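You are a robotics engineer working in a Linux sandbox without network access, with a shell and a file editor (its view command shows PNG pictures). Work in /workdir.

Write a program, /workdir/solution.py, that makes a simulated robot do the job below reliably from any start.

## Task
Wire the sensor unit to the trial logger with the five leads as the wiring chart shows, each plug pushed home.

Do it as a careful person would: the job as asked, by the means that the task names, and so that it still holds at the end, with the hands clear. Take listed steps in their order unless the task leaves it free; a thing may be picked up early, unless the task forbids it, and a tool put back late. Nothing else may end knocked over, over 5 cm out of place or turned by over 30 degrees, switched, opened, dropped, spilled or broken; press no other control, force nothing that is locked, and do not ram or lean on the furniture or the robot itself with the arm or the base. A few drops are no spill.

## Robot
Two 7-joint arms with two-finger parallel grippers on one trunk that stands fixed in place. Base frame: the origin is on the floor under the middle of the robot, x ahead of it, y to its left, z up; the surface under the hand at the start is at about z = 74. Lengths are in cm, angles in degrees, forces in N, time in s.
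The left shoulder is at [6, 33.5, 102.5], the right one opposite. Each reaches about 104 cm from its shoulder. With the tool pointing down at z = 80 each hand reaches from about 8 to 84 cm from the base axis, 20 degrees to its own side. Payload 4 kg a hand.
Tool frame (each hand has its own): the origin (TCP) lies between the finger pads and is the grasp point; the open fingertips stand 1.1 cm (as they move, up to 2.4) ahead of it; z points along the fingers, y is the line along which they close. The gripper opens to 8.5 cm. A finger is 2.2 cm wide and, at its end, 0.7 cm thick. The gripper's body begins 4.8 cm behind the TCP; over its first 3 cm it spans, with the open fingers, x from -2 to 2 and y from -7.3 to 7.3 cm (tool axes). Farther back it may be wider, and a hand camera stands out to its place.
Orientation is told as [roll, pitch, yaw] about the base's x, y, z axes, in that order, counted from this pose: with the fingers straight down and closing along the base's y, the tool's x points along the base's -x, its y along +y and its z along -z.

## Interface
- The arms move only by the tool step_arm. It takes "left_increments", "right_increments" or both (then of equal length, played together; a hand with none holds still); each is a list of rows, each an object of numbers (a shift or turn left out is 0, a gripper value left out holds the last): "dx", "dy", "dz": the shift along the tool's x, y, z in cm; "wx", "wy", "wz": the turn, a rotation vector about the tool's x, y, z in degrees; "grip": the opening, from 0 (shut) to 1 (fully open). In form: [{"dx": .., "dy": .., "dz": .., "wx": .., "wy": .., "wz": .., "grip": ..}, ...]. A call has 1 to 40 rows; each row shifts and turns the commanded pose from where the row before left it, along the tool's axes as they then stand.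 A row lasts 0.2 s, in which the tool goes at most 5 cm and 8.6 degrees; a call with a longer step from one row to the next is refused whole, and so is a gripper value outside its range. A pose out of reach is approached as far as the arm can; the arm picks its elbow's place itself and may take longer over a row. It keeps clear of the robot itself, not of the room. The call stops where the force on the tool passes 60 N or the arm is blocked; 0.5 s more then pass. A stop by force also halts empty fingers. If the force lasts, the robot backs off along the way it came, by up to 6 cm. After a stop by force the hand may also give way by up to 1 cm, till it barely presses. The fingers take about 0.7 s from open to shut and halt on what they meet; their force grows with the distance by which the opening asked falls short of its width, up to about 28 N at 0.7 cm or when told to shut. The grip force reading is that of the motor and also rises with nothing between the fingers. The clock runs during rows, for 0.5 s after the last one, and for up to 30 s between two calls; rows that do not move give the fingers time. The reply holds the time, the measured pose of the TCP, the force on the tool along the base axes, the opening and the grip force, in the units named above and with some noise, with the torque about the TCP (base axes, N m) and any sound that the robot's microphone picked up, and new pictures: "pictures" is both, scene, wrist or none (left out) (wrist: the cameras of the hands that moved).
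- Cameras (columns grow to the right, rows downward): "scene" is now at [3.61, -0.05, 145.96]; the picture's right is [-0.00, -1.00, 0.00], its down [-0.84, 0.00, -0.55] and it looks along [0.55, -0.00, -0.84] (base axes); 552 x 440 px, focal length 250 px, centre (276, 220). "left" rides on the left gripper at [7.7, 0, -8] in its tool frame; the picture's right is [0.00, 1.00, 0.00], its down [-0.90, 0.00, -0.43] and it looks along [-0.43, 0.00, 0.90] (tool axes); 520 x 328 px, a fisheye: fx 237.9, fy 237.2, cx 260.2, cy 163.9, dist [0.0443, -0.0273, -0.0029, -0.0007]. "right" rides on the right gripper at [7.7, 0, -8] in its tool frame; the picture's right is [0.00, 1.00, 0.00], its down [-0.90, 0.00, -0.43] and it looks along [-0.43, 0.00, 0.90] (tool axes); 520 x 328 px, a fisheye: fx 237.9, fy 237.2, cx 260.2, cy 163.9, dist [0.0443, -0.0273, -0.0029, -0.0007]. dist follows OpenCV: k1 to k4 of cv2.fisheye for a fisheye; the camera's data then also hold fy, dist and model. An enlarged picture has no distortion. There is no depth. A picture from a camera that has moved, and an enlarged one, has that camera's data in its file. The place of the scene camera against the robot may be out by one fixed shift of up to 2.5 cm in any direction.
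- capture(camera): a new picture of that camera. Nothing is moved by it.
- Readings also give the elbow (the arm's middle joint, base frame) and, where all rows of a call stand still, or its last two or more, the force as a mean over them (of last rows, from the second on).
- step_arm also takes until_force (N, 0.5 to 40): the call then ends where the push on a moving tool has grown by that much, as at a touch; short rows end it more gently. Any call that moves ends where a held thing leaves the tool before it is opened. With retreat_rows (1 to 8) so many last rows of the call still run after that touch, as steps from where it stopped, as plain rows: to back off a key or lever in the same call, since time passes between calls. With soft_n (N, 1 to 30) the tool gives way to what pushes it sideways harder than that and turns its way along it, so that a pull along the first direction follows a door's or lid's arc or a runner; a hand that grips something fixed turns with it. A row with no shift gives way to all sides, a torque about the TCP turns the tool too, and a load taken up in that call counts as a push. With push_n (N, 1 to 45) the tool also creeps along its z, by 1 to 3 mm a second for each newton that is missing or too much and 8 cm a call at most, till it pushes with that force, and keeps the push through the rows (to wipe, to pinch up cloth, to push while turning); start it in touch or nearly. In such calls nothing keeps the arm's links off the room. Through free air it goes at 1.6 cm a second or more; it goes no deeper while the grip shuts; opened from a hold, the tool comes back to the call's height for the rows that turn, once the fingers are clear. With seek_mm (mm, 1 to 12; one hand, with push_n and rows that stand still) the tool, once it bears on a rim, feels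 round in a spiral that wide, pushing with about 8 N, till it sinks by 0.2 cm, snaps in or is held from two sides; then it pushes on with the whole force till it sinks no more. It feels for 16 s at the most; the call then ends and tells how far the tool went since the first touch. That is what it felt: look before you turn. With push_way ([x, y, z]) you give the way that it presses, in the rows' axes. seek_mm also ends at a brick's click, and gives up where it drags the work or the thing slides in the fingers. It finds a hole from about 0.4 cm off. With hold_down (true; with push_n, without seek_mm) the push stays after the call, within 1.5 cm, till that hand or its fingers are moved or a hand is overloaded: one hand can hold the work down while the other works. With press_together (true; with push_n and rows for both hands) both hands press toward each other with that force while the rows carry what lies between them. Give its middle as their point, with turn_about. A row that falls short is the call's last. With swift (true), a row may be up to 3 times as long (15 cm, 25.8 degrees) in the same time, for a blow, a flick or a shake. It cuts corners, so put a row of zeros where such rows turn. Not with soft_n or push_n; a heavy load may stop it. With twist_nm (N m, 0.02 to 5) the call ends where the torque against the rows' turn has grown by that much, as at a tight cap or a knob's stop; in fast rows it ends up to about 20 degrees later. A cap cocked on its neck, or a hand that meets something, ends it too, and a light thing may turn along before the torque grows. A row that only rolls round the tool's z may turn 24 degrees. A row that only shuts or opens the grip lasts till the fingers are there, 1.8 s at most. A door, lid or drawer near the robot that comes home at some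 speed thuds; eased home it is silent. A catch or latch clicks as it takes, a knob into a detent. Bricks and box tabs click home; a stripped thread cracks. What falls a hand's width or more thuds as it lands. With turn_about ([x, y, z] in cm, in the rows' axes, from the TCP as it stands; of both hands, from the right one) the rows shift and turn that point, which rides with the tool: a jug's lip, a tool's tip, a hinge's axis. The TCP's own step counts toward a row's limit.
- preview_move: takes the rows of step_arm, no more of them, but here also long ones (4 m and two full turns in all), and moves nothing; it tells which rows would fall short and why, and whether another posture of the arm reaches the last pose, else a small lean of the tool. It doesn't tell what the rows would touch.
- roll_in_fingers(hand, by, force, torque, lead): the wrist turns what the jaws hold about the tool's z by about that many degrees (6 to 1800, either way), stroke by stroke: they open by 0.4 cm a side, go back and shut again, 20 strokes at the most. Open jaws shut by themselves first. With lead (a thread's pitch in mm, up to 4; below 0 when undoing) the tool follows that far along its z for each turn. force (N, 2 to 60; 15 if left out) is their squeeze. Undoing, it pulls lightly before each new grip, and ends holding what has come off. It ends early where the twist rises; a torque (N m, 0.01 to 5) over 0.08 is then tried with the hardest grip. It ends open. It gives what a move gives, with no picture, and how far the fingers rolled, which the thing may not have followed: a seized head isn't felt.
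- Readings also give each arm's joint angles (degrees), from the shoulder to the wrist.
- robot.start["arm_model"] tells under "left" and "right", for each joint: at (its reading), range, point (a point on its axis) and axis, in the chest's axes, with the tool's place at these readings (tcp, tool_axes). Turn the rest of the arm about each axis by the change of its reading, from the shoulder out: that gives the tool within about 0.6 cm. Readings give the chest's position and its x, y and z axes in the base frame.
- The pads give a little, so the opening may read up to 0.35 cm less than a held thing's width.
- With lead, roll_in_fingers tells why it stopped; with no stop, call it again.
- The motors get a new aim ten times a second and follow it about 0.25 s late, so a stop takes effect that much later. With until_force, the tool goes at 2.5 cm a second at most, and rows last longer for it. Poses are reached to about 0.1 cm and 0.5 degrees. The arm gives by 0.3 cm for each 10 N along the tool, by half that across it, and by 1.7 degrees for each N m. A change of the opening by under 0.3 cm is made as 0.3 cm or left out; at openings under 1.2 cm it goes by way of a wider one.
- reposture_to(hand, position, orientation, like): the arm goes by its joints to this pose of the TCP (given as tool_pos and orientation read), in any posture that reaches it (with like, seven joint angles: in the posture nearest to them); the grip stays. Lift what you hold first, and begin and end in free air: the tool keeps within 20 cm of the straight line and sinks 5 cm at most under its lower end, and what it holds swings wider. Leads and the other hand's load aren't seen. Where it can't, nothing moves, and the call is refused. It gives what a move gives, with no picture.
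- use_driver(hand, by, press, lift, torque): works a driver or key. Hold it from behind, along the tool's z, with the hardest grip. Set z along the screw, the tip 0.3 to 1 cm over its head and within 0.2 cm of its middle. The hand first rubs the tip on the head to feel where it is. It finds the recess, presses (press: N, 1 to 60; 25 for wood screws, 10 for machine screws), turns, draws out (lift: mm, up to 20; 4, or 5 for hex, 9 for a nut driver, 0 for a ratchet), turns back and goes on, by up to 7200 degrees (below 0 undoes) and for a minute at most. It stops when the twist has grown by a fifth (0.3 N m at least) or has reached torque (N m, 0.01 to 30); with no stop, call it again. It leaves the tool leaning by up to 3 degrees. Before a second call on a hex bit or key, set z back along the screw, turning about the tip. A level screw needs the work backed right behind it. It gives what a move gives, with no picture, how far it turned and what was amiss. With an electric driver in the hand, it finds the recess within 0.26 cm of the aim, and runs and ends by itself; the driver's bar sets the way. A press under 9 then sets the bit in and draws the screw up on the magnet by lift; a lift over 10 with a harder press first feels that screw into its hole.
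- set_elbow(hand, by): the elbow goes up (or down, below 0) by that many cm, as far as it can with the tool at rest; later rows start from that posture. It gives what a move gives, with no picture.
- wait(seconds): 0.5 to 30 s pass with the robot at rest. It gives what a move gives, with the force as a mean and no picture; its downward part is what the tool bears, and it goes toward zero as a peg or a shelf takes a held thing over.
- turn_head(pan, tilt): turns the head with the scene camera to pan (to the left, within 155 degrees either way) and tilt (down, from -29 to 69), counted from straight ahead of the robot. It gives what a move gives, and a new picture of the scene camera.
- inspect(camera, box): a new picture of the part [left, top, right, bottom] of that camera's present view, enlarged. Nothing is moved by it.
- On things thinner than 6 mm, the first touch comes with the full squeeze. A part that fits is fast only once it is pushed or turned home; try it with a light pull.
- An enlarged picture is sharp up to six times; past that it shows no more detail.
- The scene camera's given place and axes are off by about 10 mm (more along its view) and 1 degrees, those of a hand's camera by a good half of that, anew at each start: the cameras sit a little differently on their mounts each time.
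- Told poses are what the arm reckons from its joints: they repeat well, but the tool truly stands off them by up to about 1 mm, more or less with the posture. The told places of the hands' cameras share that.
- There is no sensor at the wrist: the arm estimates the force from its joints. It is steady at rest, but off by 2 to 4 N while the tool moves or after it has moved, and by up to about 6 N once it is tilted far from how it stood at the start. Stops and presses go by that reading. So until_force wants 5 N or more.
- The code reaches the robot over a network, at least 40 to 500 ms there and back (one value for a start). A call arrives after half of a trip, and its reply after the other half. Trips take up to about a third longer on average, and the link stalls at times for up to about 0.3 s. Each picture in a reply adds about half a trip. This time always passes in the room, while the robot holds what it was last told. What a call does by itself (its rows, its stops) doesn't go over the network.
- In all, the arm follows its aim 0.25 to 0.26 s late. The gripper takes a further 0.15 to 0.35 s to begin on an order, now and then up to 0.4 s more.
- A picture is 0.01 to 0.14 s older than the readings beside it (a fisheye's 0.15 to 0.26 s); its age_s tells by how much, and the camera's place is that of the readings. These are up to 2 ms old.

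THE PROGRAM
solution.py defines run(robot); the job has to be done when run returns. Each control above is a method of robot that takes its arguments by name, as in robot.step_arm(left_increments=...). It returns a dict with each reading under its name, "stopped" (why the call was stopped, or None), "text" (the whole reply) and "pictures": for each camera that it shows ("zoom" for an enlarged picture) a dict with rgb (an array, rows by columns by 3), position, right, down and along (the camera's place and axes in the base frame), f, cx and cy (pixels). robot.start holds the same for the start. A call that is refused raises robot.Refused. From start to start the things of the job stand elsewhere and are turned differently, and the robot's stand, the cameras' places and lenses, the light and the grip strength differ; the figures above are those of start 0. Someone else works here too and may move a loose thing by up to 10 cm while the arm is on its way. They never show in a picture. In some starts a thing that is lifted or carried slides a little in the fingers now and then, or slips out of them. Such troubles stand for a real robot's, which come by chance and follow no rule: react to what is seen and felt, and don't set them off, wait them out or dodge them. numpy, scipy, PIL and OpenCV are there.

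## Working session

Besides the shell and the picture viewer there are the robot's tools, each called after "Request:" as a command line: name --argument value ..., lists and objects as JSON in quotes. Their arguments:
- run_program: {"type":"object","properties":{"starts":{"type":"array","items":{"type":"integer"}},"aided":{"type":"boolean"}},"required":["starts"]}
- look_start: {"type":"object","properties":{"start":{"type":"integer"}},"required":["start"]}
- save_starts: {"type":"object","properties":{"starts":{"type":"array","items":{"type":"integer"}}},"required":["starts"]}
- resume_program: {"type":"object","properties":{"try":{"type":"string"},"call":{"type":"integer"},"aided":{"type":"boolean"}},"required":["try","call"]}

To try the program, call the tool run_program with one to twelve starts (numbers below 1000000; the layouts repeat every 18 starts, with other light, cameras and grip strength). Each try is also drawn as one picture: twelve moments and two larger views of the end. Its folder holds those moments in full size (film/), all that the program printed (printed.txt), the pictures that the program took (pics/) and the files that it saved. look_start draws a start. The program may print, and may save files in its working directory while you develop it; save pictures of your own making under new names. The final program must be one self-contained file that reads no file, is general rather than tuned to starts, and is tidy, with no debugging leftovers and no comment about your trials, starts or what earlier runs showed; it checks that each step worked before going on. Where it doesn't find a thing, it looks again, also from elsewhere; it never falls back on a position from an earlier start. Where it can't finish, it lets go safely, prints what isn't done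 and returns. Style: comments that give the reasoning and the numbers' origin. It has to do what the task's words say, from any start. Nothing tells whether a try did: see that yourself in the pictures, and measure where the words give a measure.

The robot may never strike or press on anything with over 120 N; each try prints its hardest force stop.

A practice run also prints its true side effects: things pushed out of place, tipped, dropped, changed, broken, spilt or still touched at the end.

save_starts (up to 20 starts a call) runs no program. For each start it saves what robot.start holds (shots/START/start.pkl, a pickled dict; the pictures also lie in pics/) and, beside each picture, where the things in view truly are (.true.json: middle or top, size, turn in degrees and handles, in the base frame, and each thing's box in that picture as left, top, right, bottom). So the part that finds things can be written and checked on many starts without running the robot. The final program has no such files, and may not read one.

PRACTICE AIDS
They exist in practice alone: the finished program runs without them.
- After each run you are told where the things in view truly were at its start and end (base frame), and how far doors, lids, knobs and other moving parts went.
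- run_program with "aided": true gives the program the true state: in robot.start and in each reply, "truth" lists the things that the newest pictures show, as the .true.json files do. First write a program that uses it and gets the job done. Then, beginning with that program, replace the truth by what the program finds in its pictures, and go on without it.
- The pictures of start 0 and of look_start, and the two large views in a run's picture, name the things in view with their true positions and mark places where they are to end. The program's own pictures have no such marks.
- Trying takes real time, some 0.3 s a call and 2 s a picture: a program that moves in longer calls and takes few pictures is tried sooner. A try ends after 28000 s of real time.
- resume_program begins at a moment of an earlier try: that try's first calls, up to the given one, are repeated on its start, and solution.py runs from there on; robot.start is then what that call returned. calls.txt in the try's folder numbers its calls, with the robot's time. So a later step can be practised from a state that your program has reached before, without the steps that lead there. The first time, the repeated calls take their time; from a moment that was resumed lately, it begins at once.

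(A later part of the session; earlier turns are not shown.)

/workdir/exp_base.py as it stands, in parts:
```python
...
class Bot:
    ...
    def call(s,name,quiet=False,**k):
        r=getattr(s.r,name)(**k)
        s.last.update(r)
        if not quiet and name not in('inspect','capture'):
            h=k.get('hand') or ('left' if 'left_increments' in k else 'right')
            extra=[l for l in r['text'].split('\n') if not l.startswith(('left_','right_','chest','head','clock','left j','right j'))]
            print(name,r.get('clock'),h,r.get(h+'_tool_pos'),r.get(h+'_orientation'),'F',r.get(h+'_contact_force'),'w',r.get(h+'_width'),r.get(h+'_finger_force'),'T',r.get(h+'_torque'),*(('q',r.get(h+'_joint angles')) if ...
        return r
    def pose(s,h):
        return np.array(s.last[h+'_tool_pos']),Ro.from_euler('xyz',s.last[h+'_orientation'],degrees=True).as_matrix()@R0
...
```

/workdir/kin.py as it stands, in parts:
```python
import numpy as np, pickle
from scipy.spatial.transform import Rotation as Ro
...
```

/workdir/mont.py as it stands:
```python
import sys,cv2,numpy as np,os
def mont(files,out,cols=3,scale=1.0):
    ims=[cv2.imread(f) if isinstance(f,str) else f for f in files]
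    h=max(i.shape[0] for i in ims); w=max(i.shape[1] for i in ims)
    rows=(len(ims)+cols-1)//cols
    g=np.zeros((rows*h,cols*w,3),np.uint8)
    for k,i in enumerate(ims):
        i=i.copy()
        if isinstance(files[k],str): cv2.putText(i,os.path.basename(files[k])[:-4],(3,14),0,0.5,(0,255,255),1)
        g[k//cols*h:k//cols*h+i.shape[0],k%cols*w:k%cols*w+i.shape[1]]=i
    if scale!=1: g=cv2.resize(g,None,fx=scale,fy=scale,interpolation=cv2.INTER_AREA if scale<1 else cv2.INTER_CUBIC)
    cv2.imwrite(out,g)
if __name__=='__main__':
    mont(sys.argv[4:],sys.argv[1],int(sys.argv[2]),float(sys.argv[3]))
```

Request:
run_program --starts '[15]' --aided true

```text
start 15: the program ran to its end; ended at 17 s after 9 calls; force stops 0; side effects: lg blue lead b is still touched; picture: runs/008_start15/film.png
truly, at the start (base frame, cm): red lead middle [43.4, -16.3, 74.3]; red plug middle [42.8, 8.5, 74.7], turned -179.0 degrees; red plug middle [44.0, -41.2, 74.7], turned 2.0 degrees; blue lead middle [59.0, -14.7, 74.3]; blue plug middle [53.8, 9.7, 74.7], turned 13.0 degrees; blue plug middle [63.9, -39.1, 74.7], turned -170.0 degrees; yellow lead middle [29.9, -5.7, 74.3]; yellow plug middle [30.3, 19.2, 74.7], turned 179.0 degrees; yellow plug middle [29.5, -30.6, 74.7], turned 1.0 degrees; green lead middle [39.5, -14.8, 74.3]; green plug middle [40.7, 10.1, 74.7], turned 174.0 degrees; green plug middle [39.4, -39.7, 74.7], turned 0.0 degrees; white lead middle [37.0, 0.4, 74.3]; white plug middle [37.3, 25.2, 74.7], turned 177.0 degrees; white plug middle [30.3, -23.1, 74.8], turned 20.0 degrees; sensor unit middle [62.8, 6.9, 76.4], turned -89.0 degrees
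truly, at the end (base frame, cm): red lead middle [40.7, -15.3, 74.3]; red plug middle [42.7, 8.7, 74.7], turned 156.0 degrees; red plug middle [42.0, -38.4, 74.7], turned -155.0 degrees; blue lead middle [49.6, -20.0, 74.4]; blue plug middle [57.0, 0.2, 74.7], turned 9.0 degrees; blue plug middle [33.2, -34.0, 76.1], turned -41.0 degrees; yellow lead middle [29.9, -5.7, 74.3]; yellow plug middle [30.3, 19.2, 74.7], turned 179.0 degrees; yellow plug middle [29.5, -30.6, 74.7], turned 1.0 degrees; green lead middle [38.5, -14.6, 74.3]; green plug middle [40.6, 10.1, 74.7], turned 173.0 degrees; green plug middle [39.3, -39.0, 74.7], turned 31.0 degrees; white lead middle [37.0, 0.4, 74.3]; white plug middle [37.3, 25.2, 74.7], turned 177.0 degrees; white plug middle [30.3, -23.1, 74.8], turned 20.0 degrees; trial logger middle [48.7, -23.6, 76.5], turned -150.0 degrees
step_arm 3.1 right [63.75, -38.16, 82.55] [0.1, 0.3, -80.1] F [-0.5, -0.8, -1.0] w 3.4 0.1 T [0.32, -0.12, 0.03] None []
step_arm 4.5 right [63.68, -38.04, 76.61] [-0.2, -0.3, -80.0] F [-0.3, -0.3, 1.0] w 3.4 0.1 T [0.23, -0.1, -0.08] None []
step_arm 6.1 right [63.66, -38.08, 76.61] [-0.2, -0.3, -80.0] F [-0.3, -0.2, 1.1] w 1.41 31.7 T [0.26, -0.06, -0.09] None []
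step_arm 7.7 right [58.03, -37.87, 77.97] [0.2, 0.1, -80.0] F [3.4, 1.9, -1.4] w 1.41 31.5 T [0.43, 0.31, -0.21] None []
    [('blue p', [53.9, 9.7, 74.7], 13.0), ('blue p', [58.2, -38.8, 76.1], -104.0), ('trial ', [59.3, -18.4, 76.5], -87.0)]
step_arm 9.5 right [53.1, -37.9, 78.02] [0.4, 0.1, -80.1] F [4.2, 3.1, -2.1] w 1.41 32.0 T [0.25, 0.18, -0.06] None []
    [('blue p', [54.0, 9.0, 74.7], 19.0), ('blue p', [53.3, -38.9, 76.1], -118.0), ('trial ', [58.3, -18.9, 76.5], -99.0)]
step_arm 11.2 right [47.98, -38.02, 77.99] [0.1, 0.0, -80.2] F [4.3, 5.0, -2.1] w 1.41 31.5 T [0.32, 0.08, -0.26] None []
    [('blue p', [54.5, 7.0, 74.7], 22.0), ('blue p', [48.2, -39.0, 76.1], -34.0), ('trial ', [56.6, -20.3, 76.5], -113.0)]
step_arm 13.0 right [43.03, -38.08, 78.09] [-0.1, 0.2, -79.9] F [5.2, 4.4, -2.2] w 1.41 32.0 T [0.16, 0.18, -0.07] None []
    [('blue p', [55.4, 4.5, 74.7], 23.0), ('blue p', [43.2, -39.0, 76.2], -45.0), ('trial ', [54.1, -22.2, 76.5], -125.0)]
step_arm 14.8 right [38.12, -36.11, 78.04] [-0.1, -0.3, -79.9] F [6.0, 2.5, -1.5] w 1.41 31.9 T [0.32, 0.02, -0.18] None []
    [('blue p', [56.3, 2.5, 74.7], 15.0), ('blue p', [38.3, -37.1, 76.1], 47.0), ('trial ', [51.8, -23.1, 76.5], -137.0)]
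step_arm 16.6 right [33.02, -33.05, 78.05] [0.0, 0.0, -80.1] F [6.7, 0.8, -1.2] w 1.41 32.1 T [0.16, -0.02, -0.19] None []
    [('blue p', [57.0, 0.2, 74.7], 9.0), ('blue p', [33.2, -34.0, 76.2], -27.0), ('trial ', [48.7, -23.6, 76.5], -150.0)]
31.679479360580444
```

```bash
cd /workdir; d=$(ls -d runs/* | tail -1); cat $d/printed.txt; python3 - $d <<'E'
import sys,glob,cv2
from mont import mont
fs=sorted(glob.glob(sys.argv[1]+'/pics/*scene.png'))[1:]
mont([cv2.resize(cv2.imread(f)[130:310,200:480],None,fx=2,fy=2,interpolation=cv2.INTER_CUBIC) for f in fs],'v/m.png',3)
E
cat > e1.py <<'E'
def run(robot):
    b=Bot(robot); th=48; h='left'
    t=time.time()
    p,R=b.pose(h)
    def pl(r): print('   ',[(x['centre'],x['tilt'],x['foot_top_z']) for x in r['truth'] if x['name'] in('green plug',)][0])
    def sh(d,n=1): d=R.T@np.array(d,float)/n; return [dict(dx=d[0],dy=d[1],dz=d[2])]*n
    r=b.call('step_arm',left_increments=sh([-0.5,0,-4.0],3)); pl(r)
    r=b.call('step_arm',left_increments=sh([0.3,0,1.2],1)+[{},{}]); pl(r)
    for k in range(5):
        r=b.call('step_arm',left_increments=sh([0,0,0.4],1)+[{},{}]); pl(r)
    print(time.time()-t)
E
cat kin.py exp_base.py e1.py | sed 's/^import numpy as np, pickle/import numpy as np, time/' > solution.py
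```

```text
step_arm 3.1 right [63.75, -38.16, 82.55] [0.1, 0.3, -80.1] F [-0.5, -0.8, -1.0] w 3.4 0.1 T [0.32, -0.12, 0.03] None []
step_arm 4.5 right [63.68, -38.04, 76.61] [-0.2, -0.3, -80.0] F [-0.3, -0.3, 1.0] w 3.4 0.1 T [0.23, -0.1, -0.08] None []
step_arm 6.1 right [63.66, -38.08, 76.61] [-0.2, -0.3, -80.0] F [-0.3, -0.2, 1.1] w 1.41 31.7 T [0.26, -0.06, -0.09] None []
step_arm 7.7 right [58.03, -37.87, 77.97] [0.2, 0.1, -80.0] F [3.4, 1.9, -1.4] w 1.41 31.5 T [0.43, 0.31, -0.21] None []
    [('blue p', [53.9, 9.7, 74.7], 13.0), ('blue p', [58.2, -38.8, 76.1], -104.0), ('trial ', [59.3, -18.4, 76.5], -87.0)]
step_arm 9.5 right [53.1, -37.9, 78.02] [0.4, 0.1, -80.1] F [4.2, 3.1, -2.1] w 1.41 32.0 T [0.25, 0.18, -0.06] None []
    [('blue p', [54.0, 9.0, 74.7], 19.0), ('blue p', [53.3, -38.9, 76.1], -118.0), ('trial ', [58.3, -18.9, 76.5], -99.0)]
step_arm 11.2 right [47.98, -38.02, 77.99] [0.1, 0.0, -80.2] F [4.3, 5.0, -2.1] w 1.41 31.5 T [0.32, 0.08, -0.26] None []
    [('blue p', [54.5, 7.0, 74.7], 22.0), ('blue p', [48.2, -39.0, 76.1], -34.0), ('trial ', [56.6, -20.3, 76.5], -113.0)]
step_arm 13.0 right [43.03, -38.08, 78.09] [-0.1, 0.2, -79.9] F [5.2, 4.4, -2.2] w 1.41 32.0 T [0.16, 0.18, -0.07] None []
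    [('blue p', [55.4, 4.5, 74.7], 23.0), ('blue p', [43.2, -39.0, 76.2], -45.0), ('trial ', [54.1, -22.2, 76.5], -125.0)]
step_arm 14.8 right [38.12, -36.11, 78.04] [-0.1, -0.3, -79.9] F [6.0, 2.5, -1.5] w 1.41 31.9 T [0.32, 0.02, -0.18] None []
    [('blue p', [56.3, 2.5, 74.7], 15.0), ('blue p', [38.3, -37.1, 76.1], 47.0), ('trial ', [51.8, -23.1, 76.5], -137.0)]
step_arm 16.6 right [33.02, -33.05, 78.05] [0.0, 0.0, -80.1] F [6.7, 0.8, -1.2] w 1.41 32.1 T [0.16, -0.02, -0.19] None []
    [('blue p', [57.0, 0.2, 74.7], 9.0), ('blue p', [33.2, -34.0, 76.2], -27.0), ('trial ', [48.7, -23.6, 76.5], -150.0)]
31.679479360580444
```

View /workdir/v/m.png

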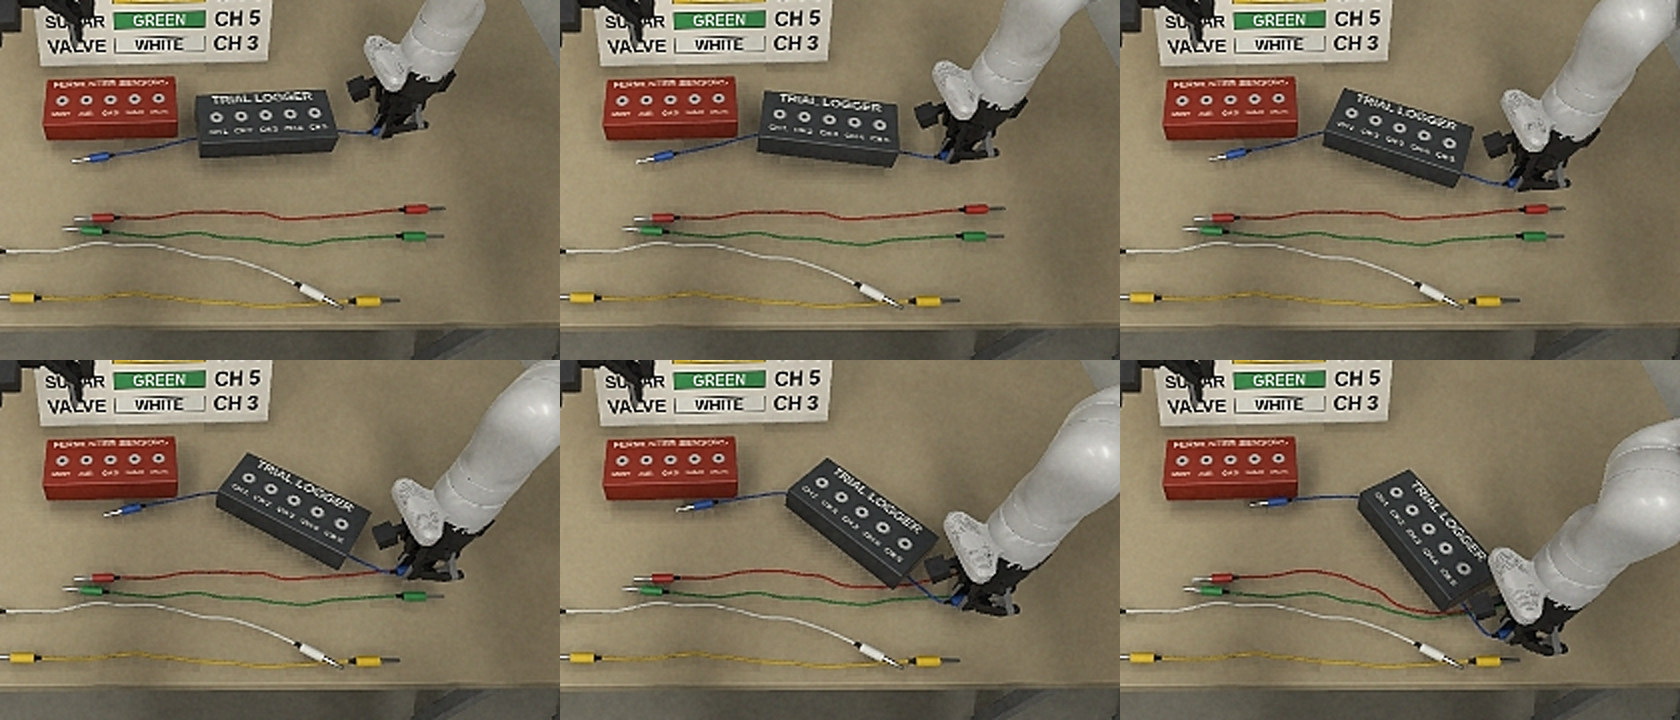

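Request:
resume_program --try "005_start0" --call 18 --aided true

```text
start 0: the program ran to its end; ended at 55 s after 7 calls; force stops 0; side effects: lg green lead a is still touched; picture: runs/009_start0/film.png
truly, at the start (base frame, cm): red lead middle [47.8, -4.7, 74.3]; red plug middle [54.2, 19.1, 74.7], turned 151.0 degrees; red plug middle [45.8, -29.5, 74.7], turned -3.0 degrees; blue lead middle [55.8, -4.4, 74.3]; blue plug middle [60.9, 19.9, 74.7], turned 169.0 degrees; blue plug middle [51.1, -28.8, 74.7], turned -11.0 degrees; yellow lead middle [46.7, 15.3, 74.3]; yellow plug middle [51.2, 39.6, 74.7], turned 169.0 degrees; yellow plug middle [42.9, -9.2, 74.7], turned -8.0 degrees; green lead middle [56.7, 8.0, 74.4]; green plug middle [55.6, 32.9, 74.7], turned -177.0 degrees; green plug middle [59.3, -16.7, 74.7], turned 8.0 degrees; white lead middle [48.0, 6.0, 74.5]; white plug middle [46.9, 30.4, 74.7], turned -175.0 degrees; white plug middle [44.1, -18.3, 74.7], turned -10.0 degrees; sensor unit middle [71.6, 17.1, 76.4], turned -92.0 degrees
truly, at the end (base frame, cm): red lead middle [47.8, -4.7, 74.3]; red plug middle [54.2, 19.1, 74.7], turned 151.0 degrees; red plug middle [45.8, -29.5, 74.7], turned -3.0 degrees; blue lead middle [55.8, -4.4, 74.3]; blue plug middle [60.9, 19.9, 74.7], turned 169.0 degrees; blue plug middle [51.1, -28.8, 74.7], turned -11.0 degrees; yellow lead middle [46.7, 15.3, 74.3]; yellow plug middle [51.2, 39.7, 74.7], turned 169.0 degrees; yellow plug middle [42.9, -9.2, 74.7], turned -8.0 degrees; green lead middle [70.5, 1.9, 82.3]; green plug middle [71.2, 13.2, 81.2], turned -10.0 degrees; green plug middle [57.6, -13.6, 74.7], turned -32.0 degrees; white lead middle [48.0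, 6.0, 74.5]; white plug middle [46.9, 30.4, 74.7], turned -175.0 degrees; white plug middle [44.1, -18.3, 74.7], turned -10.0 degrees; sensor unit middle [71.3, 17.1, 76.4], turned -94.0 degrees
step_arm 45.9 left [69.78, 13.14, 81.63] [-0.3, -43.7, -1.8] F [2.8, 1.1, 17.4] w 1.36 27.5 T [-0.19, -0.04, -0.13] None ['heard: snap']
    ([71.5, 13.1, 79.4], 0, [75.8, 83.0])
step_arm 47.3 left [69.8, 13.15, 81.67] [-0.2, -42.6, -2.0] F [6.3, -1.5, 3.0] w 1.36 27.6 T [-0.16, 0.07, -0.06] None []
    ([71.5, 13.1, 79.4], 0, [75.8, 83.0])
step_arm 48.7 left [69.79, 13.16, 81.68] [-0.2, -42.1, -2.1] F [6.8, -2.4, -0.9] w 1.36 27.3 T [0.0, 0.15, 0.04] None []
    ([71.5, 13.1, 79.4], 0, [75.8, 83.0])
step_arm 50.2 left [69.56, 13.16, 81.7] [-0.2, -41.6, -2.2] F [6.1, -2.3, -4.9] w 1.36 27.9 T [-0.16, 0.37, 0.01] None []
    ([71.3, 13.1, 79.4], 1, [75.8, 83.0])
step_arm 51.7 left [69.37, 13.18, 82.14] [-0.2, -41.1, -2.1] F [-1.0, -1.9, -7.7] w 1.36 27.6 T [-0.06, 0.43, 0.01] None []
    ([71.1, 13.1, 79.8], 1, [76.2, 83.4])
step_arm 53.1 left [69.37, 13.21, 82.59] [-0.2, -41.1, -2.2] F [-1.6, -1.3, -8.0] w 1.36 27.7 T [-0.1, 0.46, -0.03] None []
    ([71.1, 13.1, 80.3], 1, [76.7, 83.9])
step_arm 54.5 left [69.5, 13.17, 83.48] [-0.3, -41.6, -2.0] F [-3.3, -1.1, -3.3] w 1.36 28.1 T [-0.02, 0.24, 0.04] None []
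    ([71.2, 13.2, 81.2], 1, [77.6, 84.8])
18.850146055221558
```

```bash
cd /workdir; cat > exp_base.py <<'E'
import numpy as np, time
from scipy.spatial.transform import Rotation as Ro
SHOWQ=True
UP=np.array([0,0,1.]); R0=np.diag([-1.,1,-1]); SIDE={'left':1,'right':-1}
def heading(az): return np.array([np.cos(np.radians(az)),np.sin(np.radians(az)),0])
def frame(psi,beta):
    a=heading(psi); t=np.radians(beta)
    z=-UP*np.cos(t)+a*np.sin(t); x=(UP*np.sin(t)+a*np.cos(t))
    return np.c_[x,np.cross(z,x),z]
def wrap(a): return (a+180)%360-180
CAM=np.array([7.7,0,-8]); LOOK=np.array([-0.4325,0,0.9016])
class Bot:
    def __init__(s,robot):
        s.r=robot; s.last=dict(robot.start); s.psi={'left':-180.,'right':180.}
    def call(s,name,quiet=False,**k):
        r=getattr(s.r,name)(**k)
        s.last.update(r)
        if not quiet and name not in('inspect','capture'):
          for h in ([k['hand']] if 'hand' in k else [h for h in SIDE if h+'_increments' in k]):
            extra=[l for l in r['text'].split('\n') if not l.startswith(('left_','right_','chest','head','clock','left j','right j'))]
            print(name,r.get('clock'),h,r.get(h+'_tool_pos'),np.round(s.state(h)[3:],1),'F',r.get(h+'_contact_force'),'w',r.get(h+'_width'),r.get(h+'_finger_force'),*(('q',np.round(r.get(h+'_joint angles')).astype(int)) if SHOWQ else ()),extra or '')
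        return r
    def pose(s,h):
        return np.array(s.last[h+'_tool_pos']),Ro.from_euler('xyz',s.last[h+'_orientation'],degrees=True).as_matrix()@R0
    def state(s,h):
        p,R=s.pose(h); psi=np.degrees(np.arctan2(R[1,1],R[0,1]))+90
        return np.r_[p,s.psi[h]+wrap(psi-s.psi[h]),np.degrees(np.arctan2(R[2,0],-R[2,2]))]
    def rows(s,h,way,v=4.5,w=8.):
        p,R=s.pose(h); a=s.state(h); out=[]
        for b in way:
            b=np.array(b,float)
            n=int(max(1,np.ceil(np.linalg.norm(b[:3]-a[:3])/v),np.ceil(np.hypot(*(b[3:]-a[3:]))/w)))
            for k in range(1,n+1):
                c=a+(b-a)*k/n; Rn=frame(*c[3:])
                out.append(dict(zip(('dx','dy','dz','wx','wy','wz'),map(float,np.r_[R.T@(c[:3]-p),Ro.from_matrix(R.T@Rn).as_rotvec(degrees=True)]))))
                p,R=c[:3],Rn
            a=b
        return out
    def move(s,ways,v=4.5,w=8.,grip=None,**k):
        rows={h:s.rows(h,way,v,w) for h,way in ways.items()}
        n=max(map(len,rows.values()))
        for h in rows:
            rows[h]+=[{}]*(n-len(rows[h])); s.psi[h]=ways[h][-1][3]
            if grip is not None: rows[h][0]['grip']=grip
        for i in range(0,n,40):
            r=s.call('step_arm',**{h+'_increments':v[i:i+40] for h,v in rows.items()},**k)
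        return r
    def grip(s,h,g,**k): return s.call('step_arm',**{h+'_increments':[dict(grip=g)]},**k)
    def zoom(s,cam,box): return s.call('inspect',camera=cam,box=[int(b) for b in box])['pictures']['zoom']
def view(target,psi,beta,dist):
    R=frame(psi,beta); return np.r_[target-R@(CAM+LOOK*dist),psi,beta]
def park(h): return [36,SIDE[h]*54,104,SIDE[h]*90,10]
def proj(pic,P):
    d=np.array(P)-pic['position']; z=d@pic['along']
    return np.stack([pic['cx']+pic['f']*(d@pic['right'])/z,pic['cy']+pic['f']*(d@pic['down'])/z],-1)
E
cat > e1.py <<'E'
def run(robot):
    b=Bot(robot); t=time.time()
    bx=[x for x in robot.start['truth'] if x['name'] in('sensor unit','trial logger')][0]
    pan=robot.start['head pan, tilt'][0]
    row=heading(pan+90); c=np.array(bx['centre']); c[2]=78.8
    mid=c-row*13*(1 if bx['name']=='sensor unit' else -1); fw=heading(pan)
    b.move({h:[[36,SIDE[h]*54,104,-SIDE[h]*150,0]] for h in SIDE},pictures='scene')
    sc=b.last['pictures']['scene']
    def zoomto(P):
        u=proj(sc,P); return b.zoom('scene',np.r_[np.maximum(u.min(0),0),np.minimum(u.max(0),[552,440])])
    zoomto([mid+row*a+fw*d for a in(-28,28) for d in(-8,8)])
    zoomto([mid+row*a+fw*12+UP*z for a in(-22,22) for z in(-5,32)])
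    for s in (1,-1): zoomto([mid+row*a*s+fw*d-UP*4 for a in(-3,50) for d in(-42,10)])
    for h,s in SIDE.items():
        tg=mid+row*13*s
        for psi,beta,d in ((-s*180,-15,26),(-s*90,25,26),(0,45,26),(s*90,25,26),(s*170,-30,24)):
            b.move({h:[view(tg,pan+psi,beta,d)]})
            b.zoom(h,[150,70,370,250])
        b.move({h:[park(h)]})
    print(time.time()-t)
E
cat exp_base.py e1.py > solution.py
```

```text
(no output)
```

Request:
run_program --starts '[18,19,20,30]' --aided true

```text
start 18: the program ran to its end; ended at 45 s after 27 calls; force stops 0; side effects: none; picture: runs/010_start18/film.png
truly, at the start (base frame, cm): red lead middle [47.8, -4.7, 74.3]; red plug middle [54.2, 19.1, 74.7], turned 151.0 degrees; red plug middle [45.8, -29.5, 74.7], turned -3.0 degrees; blue lead middle [55.8, -4.4, 74.3]; blue plug middle [60.9, 19.9, 74.7], turned 169.0 degrees; blue plug middle [51.1, -28.8, 74.7], turned -11.0 degrees; yellow lead middle [46.7, 15.2, 74.3]; yellow plug middle [51.2, 39.6, 74.7], turned 169.0 degrees; yellow plug middle [42.9, -9.2, 74.7], turned -8.0 degrees; green lead middle [56.7, 8.0, 74.4]; green plug middle [55.6, 32.9, 74.7], turned -177.0 degrees; green plug middle [59.3, -16.7, 74.7], turned 8.0 degrees; white lead middle [48.0, 6.0, 74.5]; white plug middle [46.9, 30.3, 74.7], turned -175.0 degrees; white plug middle [44.1, -18.3, 74.7], turned -10.0 degrees; trial logger middle [70.8, -7.9, 76.4], turned -104.0 degrees
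truly, at the end (base frame, cm): red lead middle [47.8, -4.7, 74.3]; red plug middle [54.2, 19.1, 74.7], turned 151.0 degrees; red plug middle [45.8, -29.5, 74.7], turned -3.0 degrees; blue lead middle [55.8, -4.4, 74.3]; blue plug middle [60.9, 19.9, 74.7], turned 169.0 degrees; blue plug middle [51.1, -28.8, 74.7], turned -11.0 degrees; yellow lead middle [46.7, 15.2, 74.3]; yellow plug middle [51.2, 39.6, 74.7], turned 169.0 degrees; yellow plug middle [42.9, -9.2, 74.7], turned -8.0 degrees; green lead middle [56.7, 8.0, 74.4]; green plug middle [55.6, 32.9, 74.7], turned -177.0 degrees; green plug middle [59.3, -16.7, 74.7], turned 8.0 degrees; white lead middle [48.0, 6.0, 74.5]; white plug middle [46.9, 30.3, 74.7], turned -175.0 degrees; white plug middle [44.1, -18.3, 74.7], turned -10.0 degrees
step_arm 3.1 left [36.06, 53.99, 104.02] [-1.502e+02 -1.000e-01] F [-0.9, -2.4, -0.1] w 8.53 0.1 q [-70  13 -43  97   9  74 176] 
step_arm 3.1 right [36.04, -53.89, 104.02] [1.502e+02 1.000e-01] F [1.6, 0.1, -1.5] w 8.53 0.0 q [-75  15 -51  97  12  74 172] 
step_arm 7.2 left [58.19, 16.28, 92.81] [-168.   -14.9] F [0.2, 0.6, 1.1] w 8.53 0.0 q [ -2  36 -39  90  40  56 117] 
step_arm 11.3 left [64.77, 20.54, 94.19] [-78.2  25.3] F [-0.4, -0.2, 2.2] w 8.53 0.0 q [-17  45 -33  72  -1  60  73] 
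step_arm 15.1 left [57.3, 15.85, 92.21] [12.1 45.2] F [0.3, -1.6, 1.6] w 8.53 0.1 q [ 78  40  62 120 -47   5   0] 
step_arm 18.3 left [66.03, 14.28, 94.25] [101.7  25.2] F [0.7, -2.0, 1.0] w 8.53 0.1 q [  34   72   76   15  -48  116 -112] 
step_arm 21.6 left [56.34, 17.26, 89.26] [182.2 -30.2] F [0.5, 0.0, 1.9] w 8.53 0.1 q [  75   63   94  116  -85   59 -134] 
step_arm 25.0 left [36.19, 54.01, 104.08] [89.7 10.1] F [0.5, -1.7, 0.6] w 8.53 0.0 q [ 42  18  90 104 -12  68 -39] 
step_arm 28.7 right [63.65, -9.72, 92.88] [191.6 -15.2] F [0.0, -1.7, -1.0] w 8.53 0.1 q [  0  46 -46  76  43  60 140] 
step_arm 32.8 right [71.51, -11.01, 94.14] [102.2  24.6] F [0.8, -1.2, -1.5] w 8.53 0.0 q [  1  67 -42  24  14  93  84] 
step_arm 36.0 right [62.56, -9.6, 92.31] [11.7 45. ] F [-0.8, 2.2, -1.7] w 8.53 0.1 q [ 40  30  17 114 -26  -6  10] 
step_arm 39.5 right [69.34, -5.24, 93.97] [-68.7  27.8] F [0.4, -0.2, -1.3] w 8.53 0.1 q [ 37  74  73   2 -44 110 -95] ['right hand out of reach, approached as far as the arm can: row 11 (row 11: joint 4 at its end (1 is at the shoulder); short by 0.3 cm and 2.0 degrees)']
step_arm 40.6 right [68.95, -5.5, 93.78] [-71.9  25.5] F [2.0, 1.3, 0.4] w 8.53 0.0 q [ 36  74  74   2 -47 110 -98] ['right hand out of reach, approached as far as the arm can: row 1 (row 1: joint 4 at its end (1 is at the shoulder); short by 0.2 cm and 4.0 degrees)']
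step_arm 45.1 right [36.03, -54.09, 104.07] [-89.9   9.8] F [2.5, 1.8, -0.5] w 8.53 0.1 q [ 41  24  95 104 -19  71 -32] 
39.19824743270874

start 19: the program ran to its end; ended at 50 s after 27 calls; force stops 0; side effects: none; picture: runs/010_start19/film.png
truly, at the start (base frame, cm): red lead middle [36.3, -16.6, 74.3]; red plug middle [36.3, 8.3, 74.7], turned 179.0 degrees; red plug middle [36.3, -41.5, 74.7], turned 0.0 degrees; blue lead middle [46.5, -7.6, 74.3]; blue plug middle [45.8, 16.2, 74.7], turned 17.0 degrees; blue plug middle [47.3, -31.1, 74.7], turned -158.0 degrees; yellow lead middle [26.7, -13.5, 74.3]; yellow plug middle [28.0, 11.4, 74.7], turned 177.0 degrees; yellow plug middle [25.5, -38.3, 74.7], turned -2.0 degrees; green lead middle [45.2, 1.2, 74.4]; green plug middle [42.0, 25.9, 74.7], turned -173.0 degrees; green plug middle [48.5, -23.4, 74.7], turned 8.0 degrees; white lead middle [33.3, -5.8, 74.3]; white plug middle [32.7, 18.9, 74.7], turned 3.0 degrees; white plug middle [27.4, -29.5, 74.8], turned 136.0 degrees; trial logger middle [57.2, -17.2, 76.4], turned -92.0 degrees
truly, at the end (base frame, cm): red lead middle [36.3, -16.6, 74.3]; red plug middle [36.3, 8.3, 74.7], turned 179.0 degrees; red plug middle [36.3, -41.5, 74.7], turned 0.0 degrees; blue lead middle [46.5, -7.6, 74.3]; blue plug middle [45.8, 16.2, 74.7], turned 17.0 degrees; blue plug middle [47.3, -31.1, 74.7], turned -158.0 degrees; yellow lead middle [26.7, -13.5, 74.3]; yellow plug middle [28.0, 11.4, 74.7], turned 177.0 degrees; yellow plug middle [25.5, -38.3, 74.7], turned -2.0 degrees; green lead middle [45.2, 1.2, 74.4]; green plug middle [42.0, 25.9, 74.7], turned -173.0 degrees; green plug middle [48.5, -23.4, 74.7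], turned 8.0 degrees; white lead middle [33.3, -5.8, 74.3]; white plug middle [32.7, 18.9, 74.7], turned 3.0 degrees; white plug middle [27.4, -29.5, 74.8], turned 136.0 degrees
step_arm 4.2 left [36.06, 53.87, 104.02] [-1.499e+02 -1.000e-01] F [1.7, -1.0, -1.5] w 8.52 0.2 q [-70  13 -43  97   9  74 175] 
step_arm 4.2 right [35.97, -54.02, 104.01] [ 1.499e+02 -1.000e-01] F [-1.2, 1.1, 0.5] w 8.52 0.1 q [-86  21 -69  96  20  76 164] 
step_arm 8.6 left [50.44, 9.22, 92.62] [-181.9  -15. ] F [1.1, 1.1, -1.9] w 8.52 0.0 q [  3  32 -44  99  41  52 116] 
step_arm 12.8 left [57.98, 12.01, 94.28] [-91.7  24.7] F [-0.6, 1.3, 0.5] w 8.52 0.1 q [-12  42 -37  79  -1  59  76] 
step_arm 16.3 left [49.6, 9.01, 92.2] [-1.8 45.1] F [0.8, 0.0, -0.6] w 8.52 0.1 q [ 62  23  19 128 -78 -23  40] 
step_arm 19.9 left [57.91, 5.52, 94.4] [88.6 25.1] F [1.4, -0.5, -2.5] w 8.52 0.1 q [  38   55    0   42 -160  -98   53] 
step_arm 23.6 left [49.07, 10.64, 89.15] [168.3 -30.3] F [0.2, 0.9, -0.8] w 8.52 0.0 q [  44   22   13  123 -138   -9  -62] 
step_arm 27.7 left [36.12, 53.97, 104.2] [89.6  9.9] F [1.3, -0.1, -2.3] w 8.52 0.1 q [ -88   35  -96  101 -135  -87   76] 
step_arm 31.1 right [49.72, -17.07, 92.67] [178.2 -15. ] F [0.0, 0.5, -1.0] w 8.52 0.1 q [-13  31 -55 107  46  51 115] 
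step_arm 34.5 right [57.08, -20.47, 94.37] [88.5 25.2] F [-1.7, 1.3, -0.4] w 8.52 0.0 q [-27  42 -46  84   5  59  76] 
step_arm 38.6 right [48.88, -16.92, 92.09] [-1.6 45. ] F [0.4, 0.1, -0.6] w 8.52 0.0 q [ 37  19  -1 136 -68 -30  34] 
step_arm 42.2 right [57.22, -13.87, 94.36] [-91.9  25.2] F [-1.7, -1.7, -0.1] w 8.52 0.1 q [  31   47   -1   59 -159  -89   52] 
step_arm 46.0 right [48.2, -18.57, 89.24] [-171.8  -29.9] F [0.6, 0.7, 0.2] w 8.52 0.1 q [  36   18   15  130 -142   -4  -52] 
step_arm 50.0 right [36.0, -53.99, 104.11] [-90.    9.8] F [-2.0, 0.1, 1.0] w 8.52 0.0 q [ -88   32  -93  101 -138  -84   79] 
40.749512672424316

start 20: the program ran to its end; ended at 50 s after 27 calls; force stops 0; side effects: none; picture: runs/010_start20/film.png
truly, at the start (base frame, cm): red lead middle [40.8, 10.3, 74.3]; red plug middle [40.0, 35.2, 74.7], turned -179.0 degrees; red plug middle [41.6, -14.6, 74.7], turned 2.0 degrees; blue lead middle [53.5, 11.5, 74.3]; blue plug middle [55.0, 36.4, 74.7], turned 176.0 degrees; blue plug middle [52.1, -13.3, 74.7], turned -3.0 degrees; yellow lead middle [31.5, 9.5, 74.3]; yellow plug middle [30.5, 34.4, 74.7], turned -178.0 degrees; yellow plug middle [32.5, -15.4, 74.7], turned 3.0 degrees; green lead middle [48.3, -1.5, 74.3]; green plug middle [44.9, 23.2, 74.7], turned -173.0 degrees; green plug middle [51.8, -26.1, 74.7], turned 8.0 degrees; white lead middle [35.6, -4.8, 74.3]; white plug middle [34.4, 20.1, 74.7], turned -178.0 degrees; white plug middle [36.8, -29.7, 74.7], turned 3.0 degrees; sensor unit middle [59.7, 18.3, 76.4], turned -92.0 degrees
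truly, at the end (base frame, cm): red lead middle [40.8, 10.3, 74.3]; red plug middle [40.0, 35.2, 74.7], turned -179.0 degrees; red plug middle [41.6, -14.6, 74.7], turned 2.0 degrees; blue lead middle [53.5, 11.5, 74.3]; blue plug middle [55.0, 36.4, 74.7], turned 176.0 degrees; blue plug middle [52.1, -13.3, 74.7], turned -3.0 degrees; yellow lead middle [31.5, 9.5, 74.3]; yellow plug middle [30.5, 34.4, 74.7], turned -178.0 degrees; yellow plug middle [32.5, -15.4, 74.7], turned 3.0 degrees; green lead middle [48.3, -1.5, 74.3]; green plug middle [44.9, 23.2, 74.7], turned -173.0 degrees; green plug middle [51.8, -26.1, 74.7], turned 8.0 degrees; white lead middle [35.6, -4.8, 74.3]; white plug middle [34.4, 20.1, 74.7], turned -178.0 degrees; white plug middle [36.8, -29.7, 74.7], turned 3.0 degrees
step_arm 3.2 left [36.01, 54.01, 104.0] [-150.    0.] F [-2.0, -1.8, -1.2] w 8.5 0.0 q [ 91 -51  70  99  48  99 129] 
step_arm 3.2 right [36.0, -53.92, 104.0] [150.1  -0.2] F [1.7, -0.2, 0.1] w 8.5 0.0 q [-70  13 -43  97   9  74 175] 
step_arm 7.8 left [52.31, 17.97, 92.88] [-177.  -15.] F [-1.9, -0.5, -0.1] w 8.5 0.1 q [152 -49  96 106  66  71 102] 
step_arm 12.2 left [59.5, 21.44, 94.3] [-87.8  24.9] F [-0.2, -1.7, -1.5] w 8.5 0.0 q [142 -57 105  82  34  67  56] 
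step_arm 17.7 left [51.36, 17.91, 92.19] [ 3.  45.2] F [-1.4, -1.3, -0.1] w 8.5 0.1 q [ 160  -66   84  135  108   99 -118] 
step_arm 20.3 left [55.57, 16.62, 93.21] [47.6 34.9] F [-2.3, -0.6, -0.8] w 8.5 0.0 q [ 175  -65   92   96   90  111 -134] ['left hand out of reach, approached as far as the arm can: row 7 (row 7: joint 1 at its end (1 is at the shoulder); short by 0.7 cm and 7.0 degrees)']
step_arm 24.5 left [51.31, 19.18, 89.87] [156.4 -21.6] F [-0.6, -3.1, -1.5] w 8.5 0.1 q [ 176  -22  160  118    8   21 -176] ['left hand out of reach, approached as far as the arm can: row 16 (row 16: joint 1, 7 at its end (1 is at the shoulder); short by 0.2 cm and 3.0 degrees)']
step_arm 27.6 left [36.05, 54.09, 104.0] [89.7  9.8] F [-0.6, -0.8, -1.1] w 8.5 0.0 q [104  -7 130 104  15  68 -68] 
step_arm 30.8 right [53.57, -7.97, 92.81] [182.7 -14.5] F [2.0, -1.8, -0.8] w 8.5 0.0 q [  5  36 -43  92  41  54 120] 
step_arm 35.1 right [61.07, -11.13, 94.26] [92.8 25.1] F [2.0, -1.9, 0.1] w 8.5 0.0 q [ -9  46 -36  72   1  62  76] 
step_arm 38.9 right [52.6, -8.13, 92.34] [ 2.7 45.2] F [1.4, 0.1, -1.3] w 8.5 0.1 q [ 79  31  48 124 -61  -6  23] 
step_arm 42.9 right [60.75, -4.26, 94.2] [-87.1  25.2] F [-0.4, -0.4, 1.0] w 8.5 0.1 q [  52   72   87   31  -52  110 -100] 
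step_arm 46.5 right [52.1, -9.75, 89.31] [-167.1  -29.8] F [2.3, -0.7, -1.2] w 8.5 0.0 q [  83   68  100  119  -90   70 -125] 
step_arm 49.9 right [36.01, -53.99, 103.94] [-89.7   9.9] F [2.1, 0.8, 1.5] w 8.5 0.1 q [ 41  26  99 105 -22  72 -28] 
41.28706336021423

start 30: the program ran to its end; ended at 51 s after 27 calls; force stops 0; side effects: none; picture: runs/010_start30/film.png
truly, at the start (base frame, cm): red lead middle [35.5, 10.5, 74.3]; red plug middle [37.0, 35.4, 74.7], turned 174.0 degrees; red plug middle [34.9, -14.4, 74.7], turned -1.0 degrees; blue lead middle [44.9, 18.6, 74.3]; blue plug middle [45.2, 43.5, 74.7], turned 179.0 degrees; blue plug middle [44.7, -6.3, 74.7], turned 0.0 degrees; yellow lead middle [33.3, 24.6, 74.3]; yellow plug middle [38.2, 49.0, 74.7], turned 168.0 degrees; yellow plug middle [28.5, 0.2, 74.7], turned -11.0 degrees; green lead middle [41.0, 9.6, 74.3]; green plug middle [42.5, 34.4, 74.7], turned 176.0 degrees; green plug middle [39.6, -15.3, 74.7], turned -3.0 degrees; white lead middle [28.4, 13.6, 74.3]; white plug middle [30.3, 38.4, 74.7], turned 175.0 degrees; white plug middle [26.6, -11.2, 74.7], turned -4.0 degrees; trial logger middle [56.5, 1.7, 76.4], turned -106.0 degrees
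truly, at the end (base frame, cm): red lead middle [35.5, 10.5, 74.3]; red plug middle [37.0, 35.4, 74.7], turned 174.0 degrees; red plug middle [34.9, -14.4, 74.7], turned -1.0 degrees; blue lead middle [44.9, 18.6, 74.3]; blue plug middle [45.2, 43.5, 74.7], turned 179.0 degrees; blue plug middle [44.7, -6.3, 74.7], turned 0.0 degrees; yellow lead middle [33.3, 24.6, 74.3]; yellow plug middle [38.2, 49.0, 74.7], turned 168.0 degrees; yellow plug middle [28.5, 0.2, 74.7], turned -11.0 degrees; green lead middle [41.0, 9.6, 74.3]; green plug middle [42.5, 34.4, 74.7], turned 176.0 degrees; green plug middle [39.6, -15.3, 74.7], turned -3.0 degrees; white lead middle [28.4, 13.6, 74.3]; white plug middle [30.3, 38.4, 74.7], turned 175.0 degrees; white plug middle [26.6, -11.2, 74.7], turned -4.0 degrees; sensor unit middle [56.6, 26.7, 76.4], turned -94.0 degrees
step_arm 4.4 left [35.99, 54.0, 104.0] [-150.1    0. ] F [1.2, 0.9, 0.8] w 8.52 0.2 q [  -4   10   37   99   -6   74 -168] 
step_arm 4.4 right [35.96, -54.01, 103.97] [1.501e+02 1.000e-01] F [1.9, 2.2, -0.3] w 8.52 0.0 q [-71  13 -44  97   9  74 175] 
step_arm 9.4 left [46.63, 26.76, 92.83] [-174.2  -14.9] F [0.8, -0.1, 1.0] w 8.52 0.0 q [  64   23   68  119  -31   40 -164] 
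step_arm 12.6 left [50.37, 29.08, 93.6] [-125.5    7. ] F [0.2, 0.2, 0.3] w 8.52 0.1 q [  42   73  113   94  -70  117 -175] ['left hand out of reach, approached as far as the arm can: row 8 (row 8: joint 6, 7 at its end (1 is at the shoulder); short by 0.6 cm and 7.0 degrees)']
step_arm 14.2 left [50.23, 29.16, 93.65] [-125.    7.] F [0.2, 0.3, 1.0] w 8.52 0.0 q [  42   73  113   95  -70  117 -175] ['left hand out of reach, approached as far as the arm can: row 1 (row 1: joint 6, 7 at its end (1 is at the shoulder); short by 0.3 cm and 7.0 degrees)']
step_arm 15.8 left [50.13, 29.26, 93.54] [235.5   7. ] F [-0.6, -0.3, 0.3] w 8.52 0.1 q [  42   73  113   95  -70  117 -176] ['left hand out of reach, approached as far as the arm can: row 1 (row 1: joint 6, 7 at its end (1 is at the shoulder); short by 0.3 cm and 8.0 degrees)']
step_arm 19.1 left [44.8, 28.2, 89.21] [175.7 -30.3] F [1.8, -1.0, 1.5] w 8.52 0.0 q [ 66  63 113 142 -87  80 -92] 
step_arm 22.9 left [36.05, 54.0, 104.21] [89.7  9.9] F [0.3, -1.1, -0.4] w 8.52 0.1 q [ 39  33 104 104 -29  76 -19] 
step_arm 27.1 right [49.41, 0.84, 92.94] [185.3 -15.3] F [1.8, 1.1, -1.3] w 8.52 0.0 q [ 16  38 -44  89  44  58 111] 
step_arm 31.9 right [56.77, -1.41, 94.23] [96.1 25. ] F [2.9, -1.3, 1.5] w 8.52 0.1 q [ -1  46 -41  73   5  59  66] 
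step_arm 37.7 right [48.12, 0.81, 92.28] [ 5.5 44.7] F [2.0, 0.6, -0.4] w 8.52 0.1 q [ 61  27   6 117 -97 -31  56] 
step_arm 41.6 right [56.16, 5.12, 94.39] [-84.2  24.8] F [1.2, -1.9, -0.7] w 8.52 0.1 q [  46   71    0    7 -158 -117   56] 
step_arm 45.8 right [47.68, -0.84, 89.16] [-164.5  -30.1] F [1.5, -0.6, -0.8] w 8.52 0.1 q [  53   26    9  114 -141  -17  -65] 
step_arm 50.6 right [36.13, -54.01, 104.08] [-89.9  10.1] F [1.2, 1.1, 0.4] w 8.52 0.0 q [ -87   37  -98  101 -134  -89   73] 
41.271483421325684
```

```bash
cd /workdir; cat runs/*_start19/printed.txt; tail -qn1 runs/010*/printed.txt; d=$(ls -d runs/*_start30); python3 mont.py v/m.png 4 0.75 $(ls $d/pics/*.png | sed -n 4,15p)
```

```text
step_arm 4.2 left [36.06, 53.87, 104.02] [-1.499e+02 -1.000e-01] F [1.7, -1.0, -1.5] w 8.52 0.2 q [-70  13 -43  97   9  74 175] 
step_arm 4.2 right [35.97, -54.02, 104.01] [ 1.499e+02 -1.000e-01] F [-1.2, 1.1, 0.5] w 8.52 0.1 q [-86  21 -69  96  20  76 164] 
step_arm 8.6 left [50.44, 9.22, 92.62] [-181.9  -15. ] F [1.1, 1.1, -1.9] w 8.52 0.0 q [  3  32 -44  99  41  52 116] 
step_arm 12.8 left [57.98, 12.01, 94.28] [-91.7  24.7] F [-0.6, 1.3, 0.5] w 8.52 0.1 q [-12  42 -37  79  -1  59  76] 
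step_arm 16.3 left [49.6, 9.01, 92.2] [-1.8 45.1] F [0.8, 0.0, -0.6] w 8.52 0.1 q [ 62  23  19 128 -78 -23  40] 
step_arm 19.9 left [57.91, 5.52, 94.4] [88.6 25.1] F [1.4, -0.5, -2.5] w 8.52 0.1 q [  38   55    0   42 -160  -98   53] 
step_arm 23.6 left [49.07, 10.64, 89.15] [168.3 -30.3] F [0.2, 0.9, -0.8] w 8.52 0.0 q [  44   22   13  123 -138   -9  -62] 
step_arm 27.7 left [36.12, 53.97, 104.2] [89.6  9.9] F [1.3, -0.1, -2.3] w 8.52 0.1 q [ -88   35  -96  101 -135  -87   76] 
step_arm 31.1 right [49.72, -17.07, 92.67] [178.2 -15. ] F [0.0, 0.5, -1.0] w 8.52 0.1 q [-13  31 -55 107  46  51 115] 
step_arm 34.5 right [57.08, -20.47, 94.37] [88.5 25.2] F [-1.7, 1.3, -0.4] w 8.52 0.0 q [-27  42 -46  84   5  59  76] 
step_arm 38.6 right [48.88, -16.92, 92.09] [-1.6 45. ] F [0.4, 0.1, -0.6] w 8.52 0.0 q [ 37  19  -1 136 -68 -30  34] 
step_arm 42.2 right [57.22, -13.87, 94.36] [-91.9  25.2] F [-1.7, -1.7, -0.1] w 8.52 0.1 q [  31   47   -1   59 -159  -89   52] 
step_arm 46.0 right [48.2, -18.57, 89.24] [-171.8  -29.9] F [0.6, 0.7, 0.2] w 8.52 0.1 q [  36   18   15  130 -142   -4  -52] 
step_arm 50.0 right [36.0, -53.99, 104.11] [-90.    9.8] F [-2.0, 0.1, 1.0] w 8.52 0.0 q [ -88   32  -93  101 -138  -84   79] 
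40.749512672424316
39.19824743270874
40.749512672424316
41.28706336021423
41.271483421325684
```

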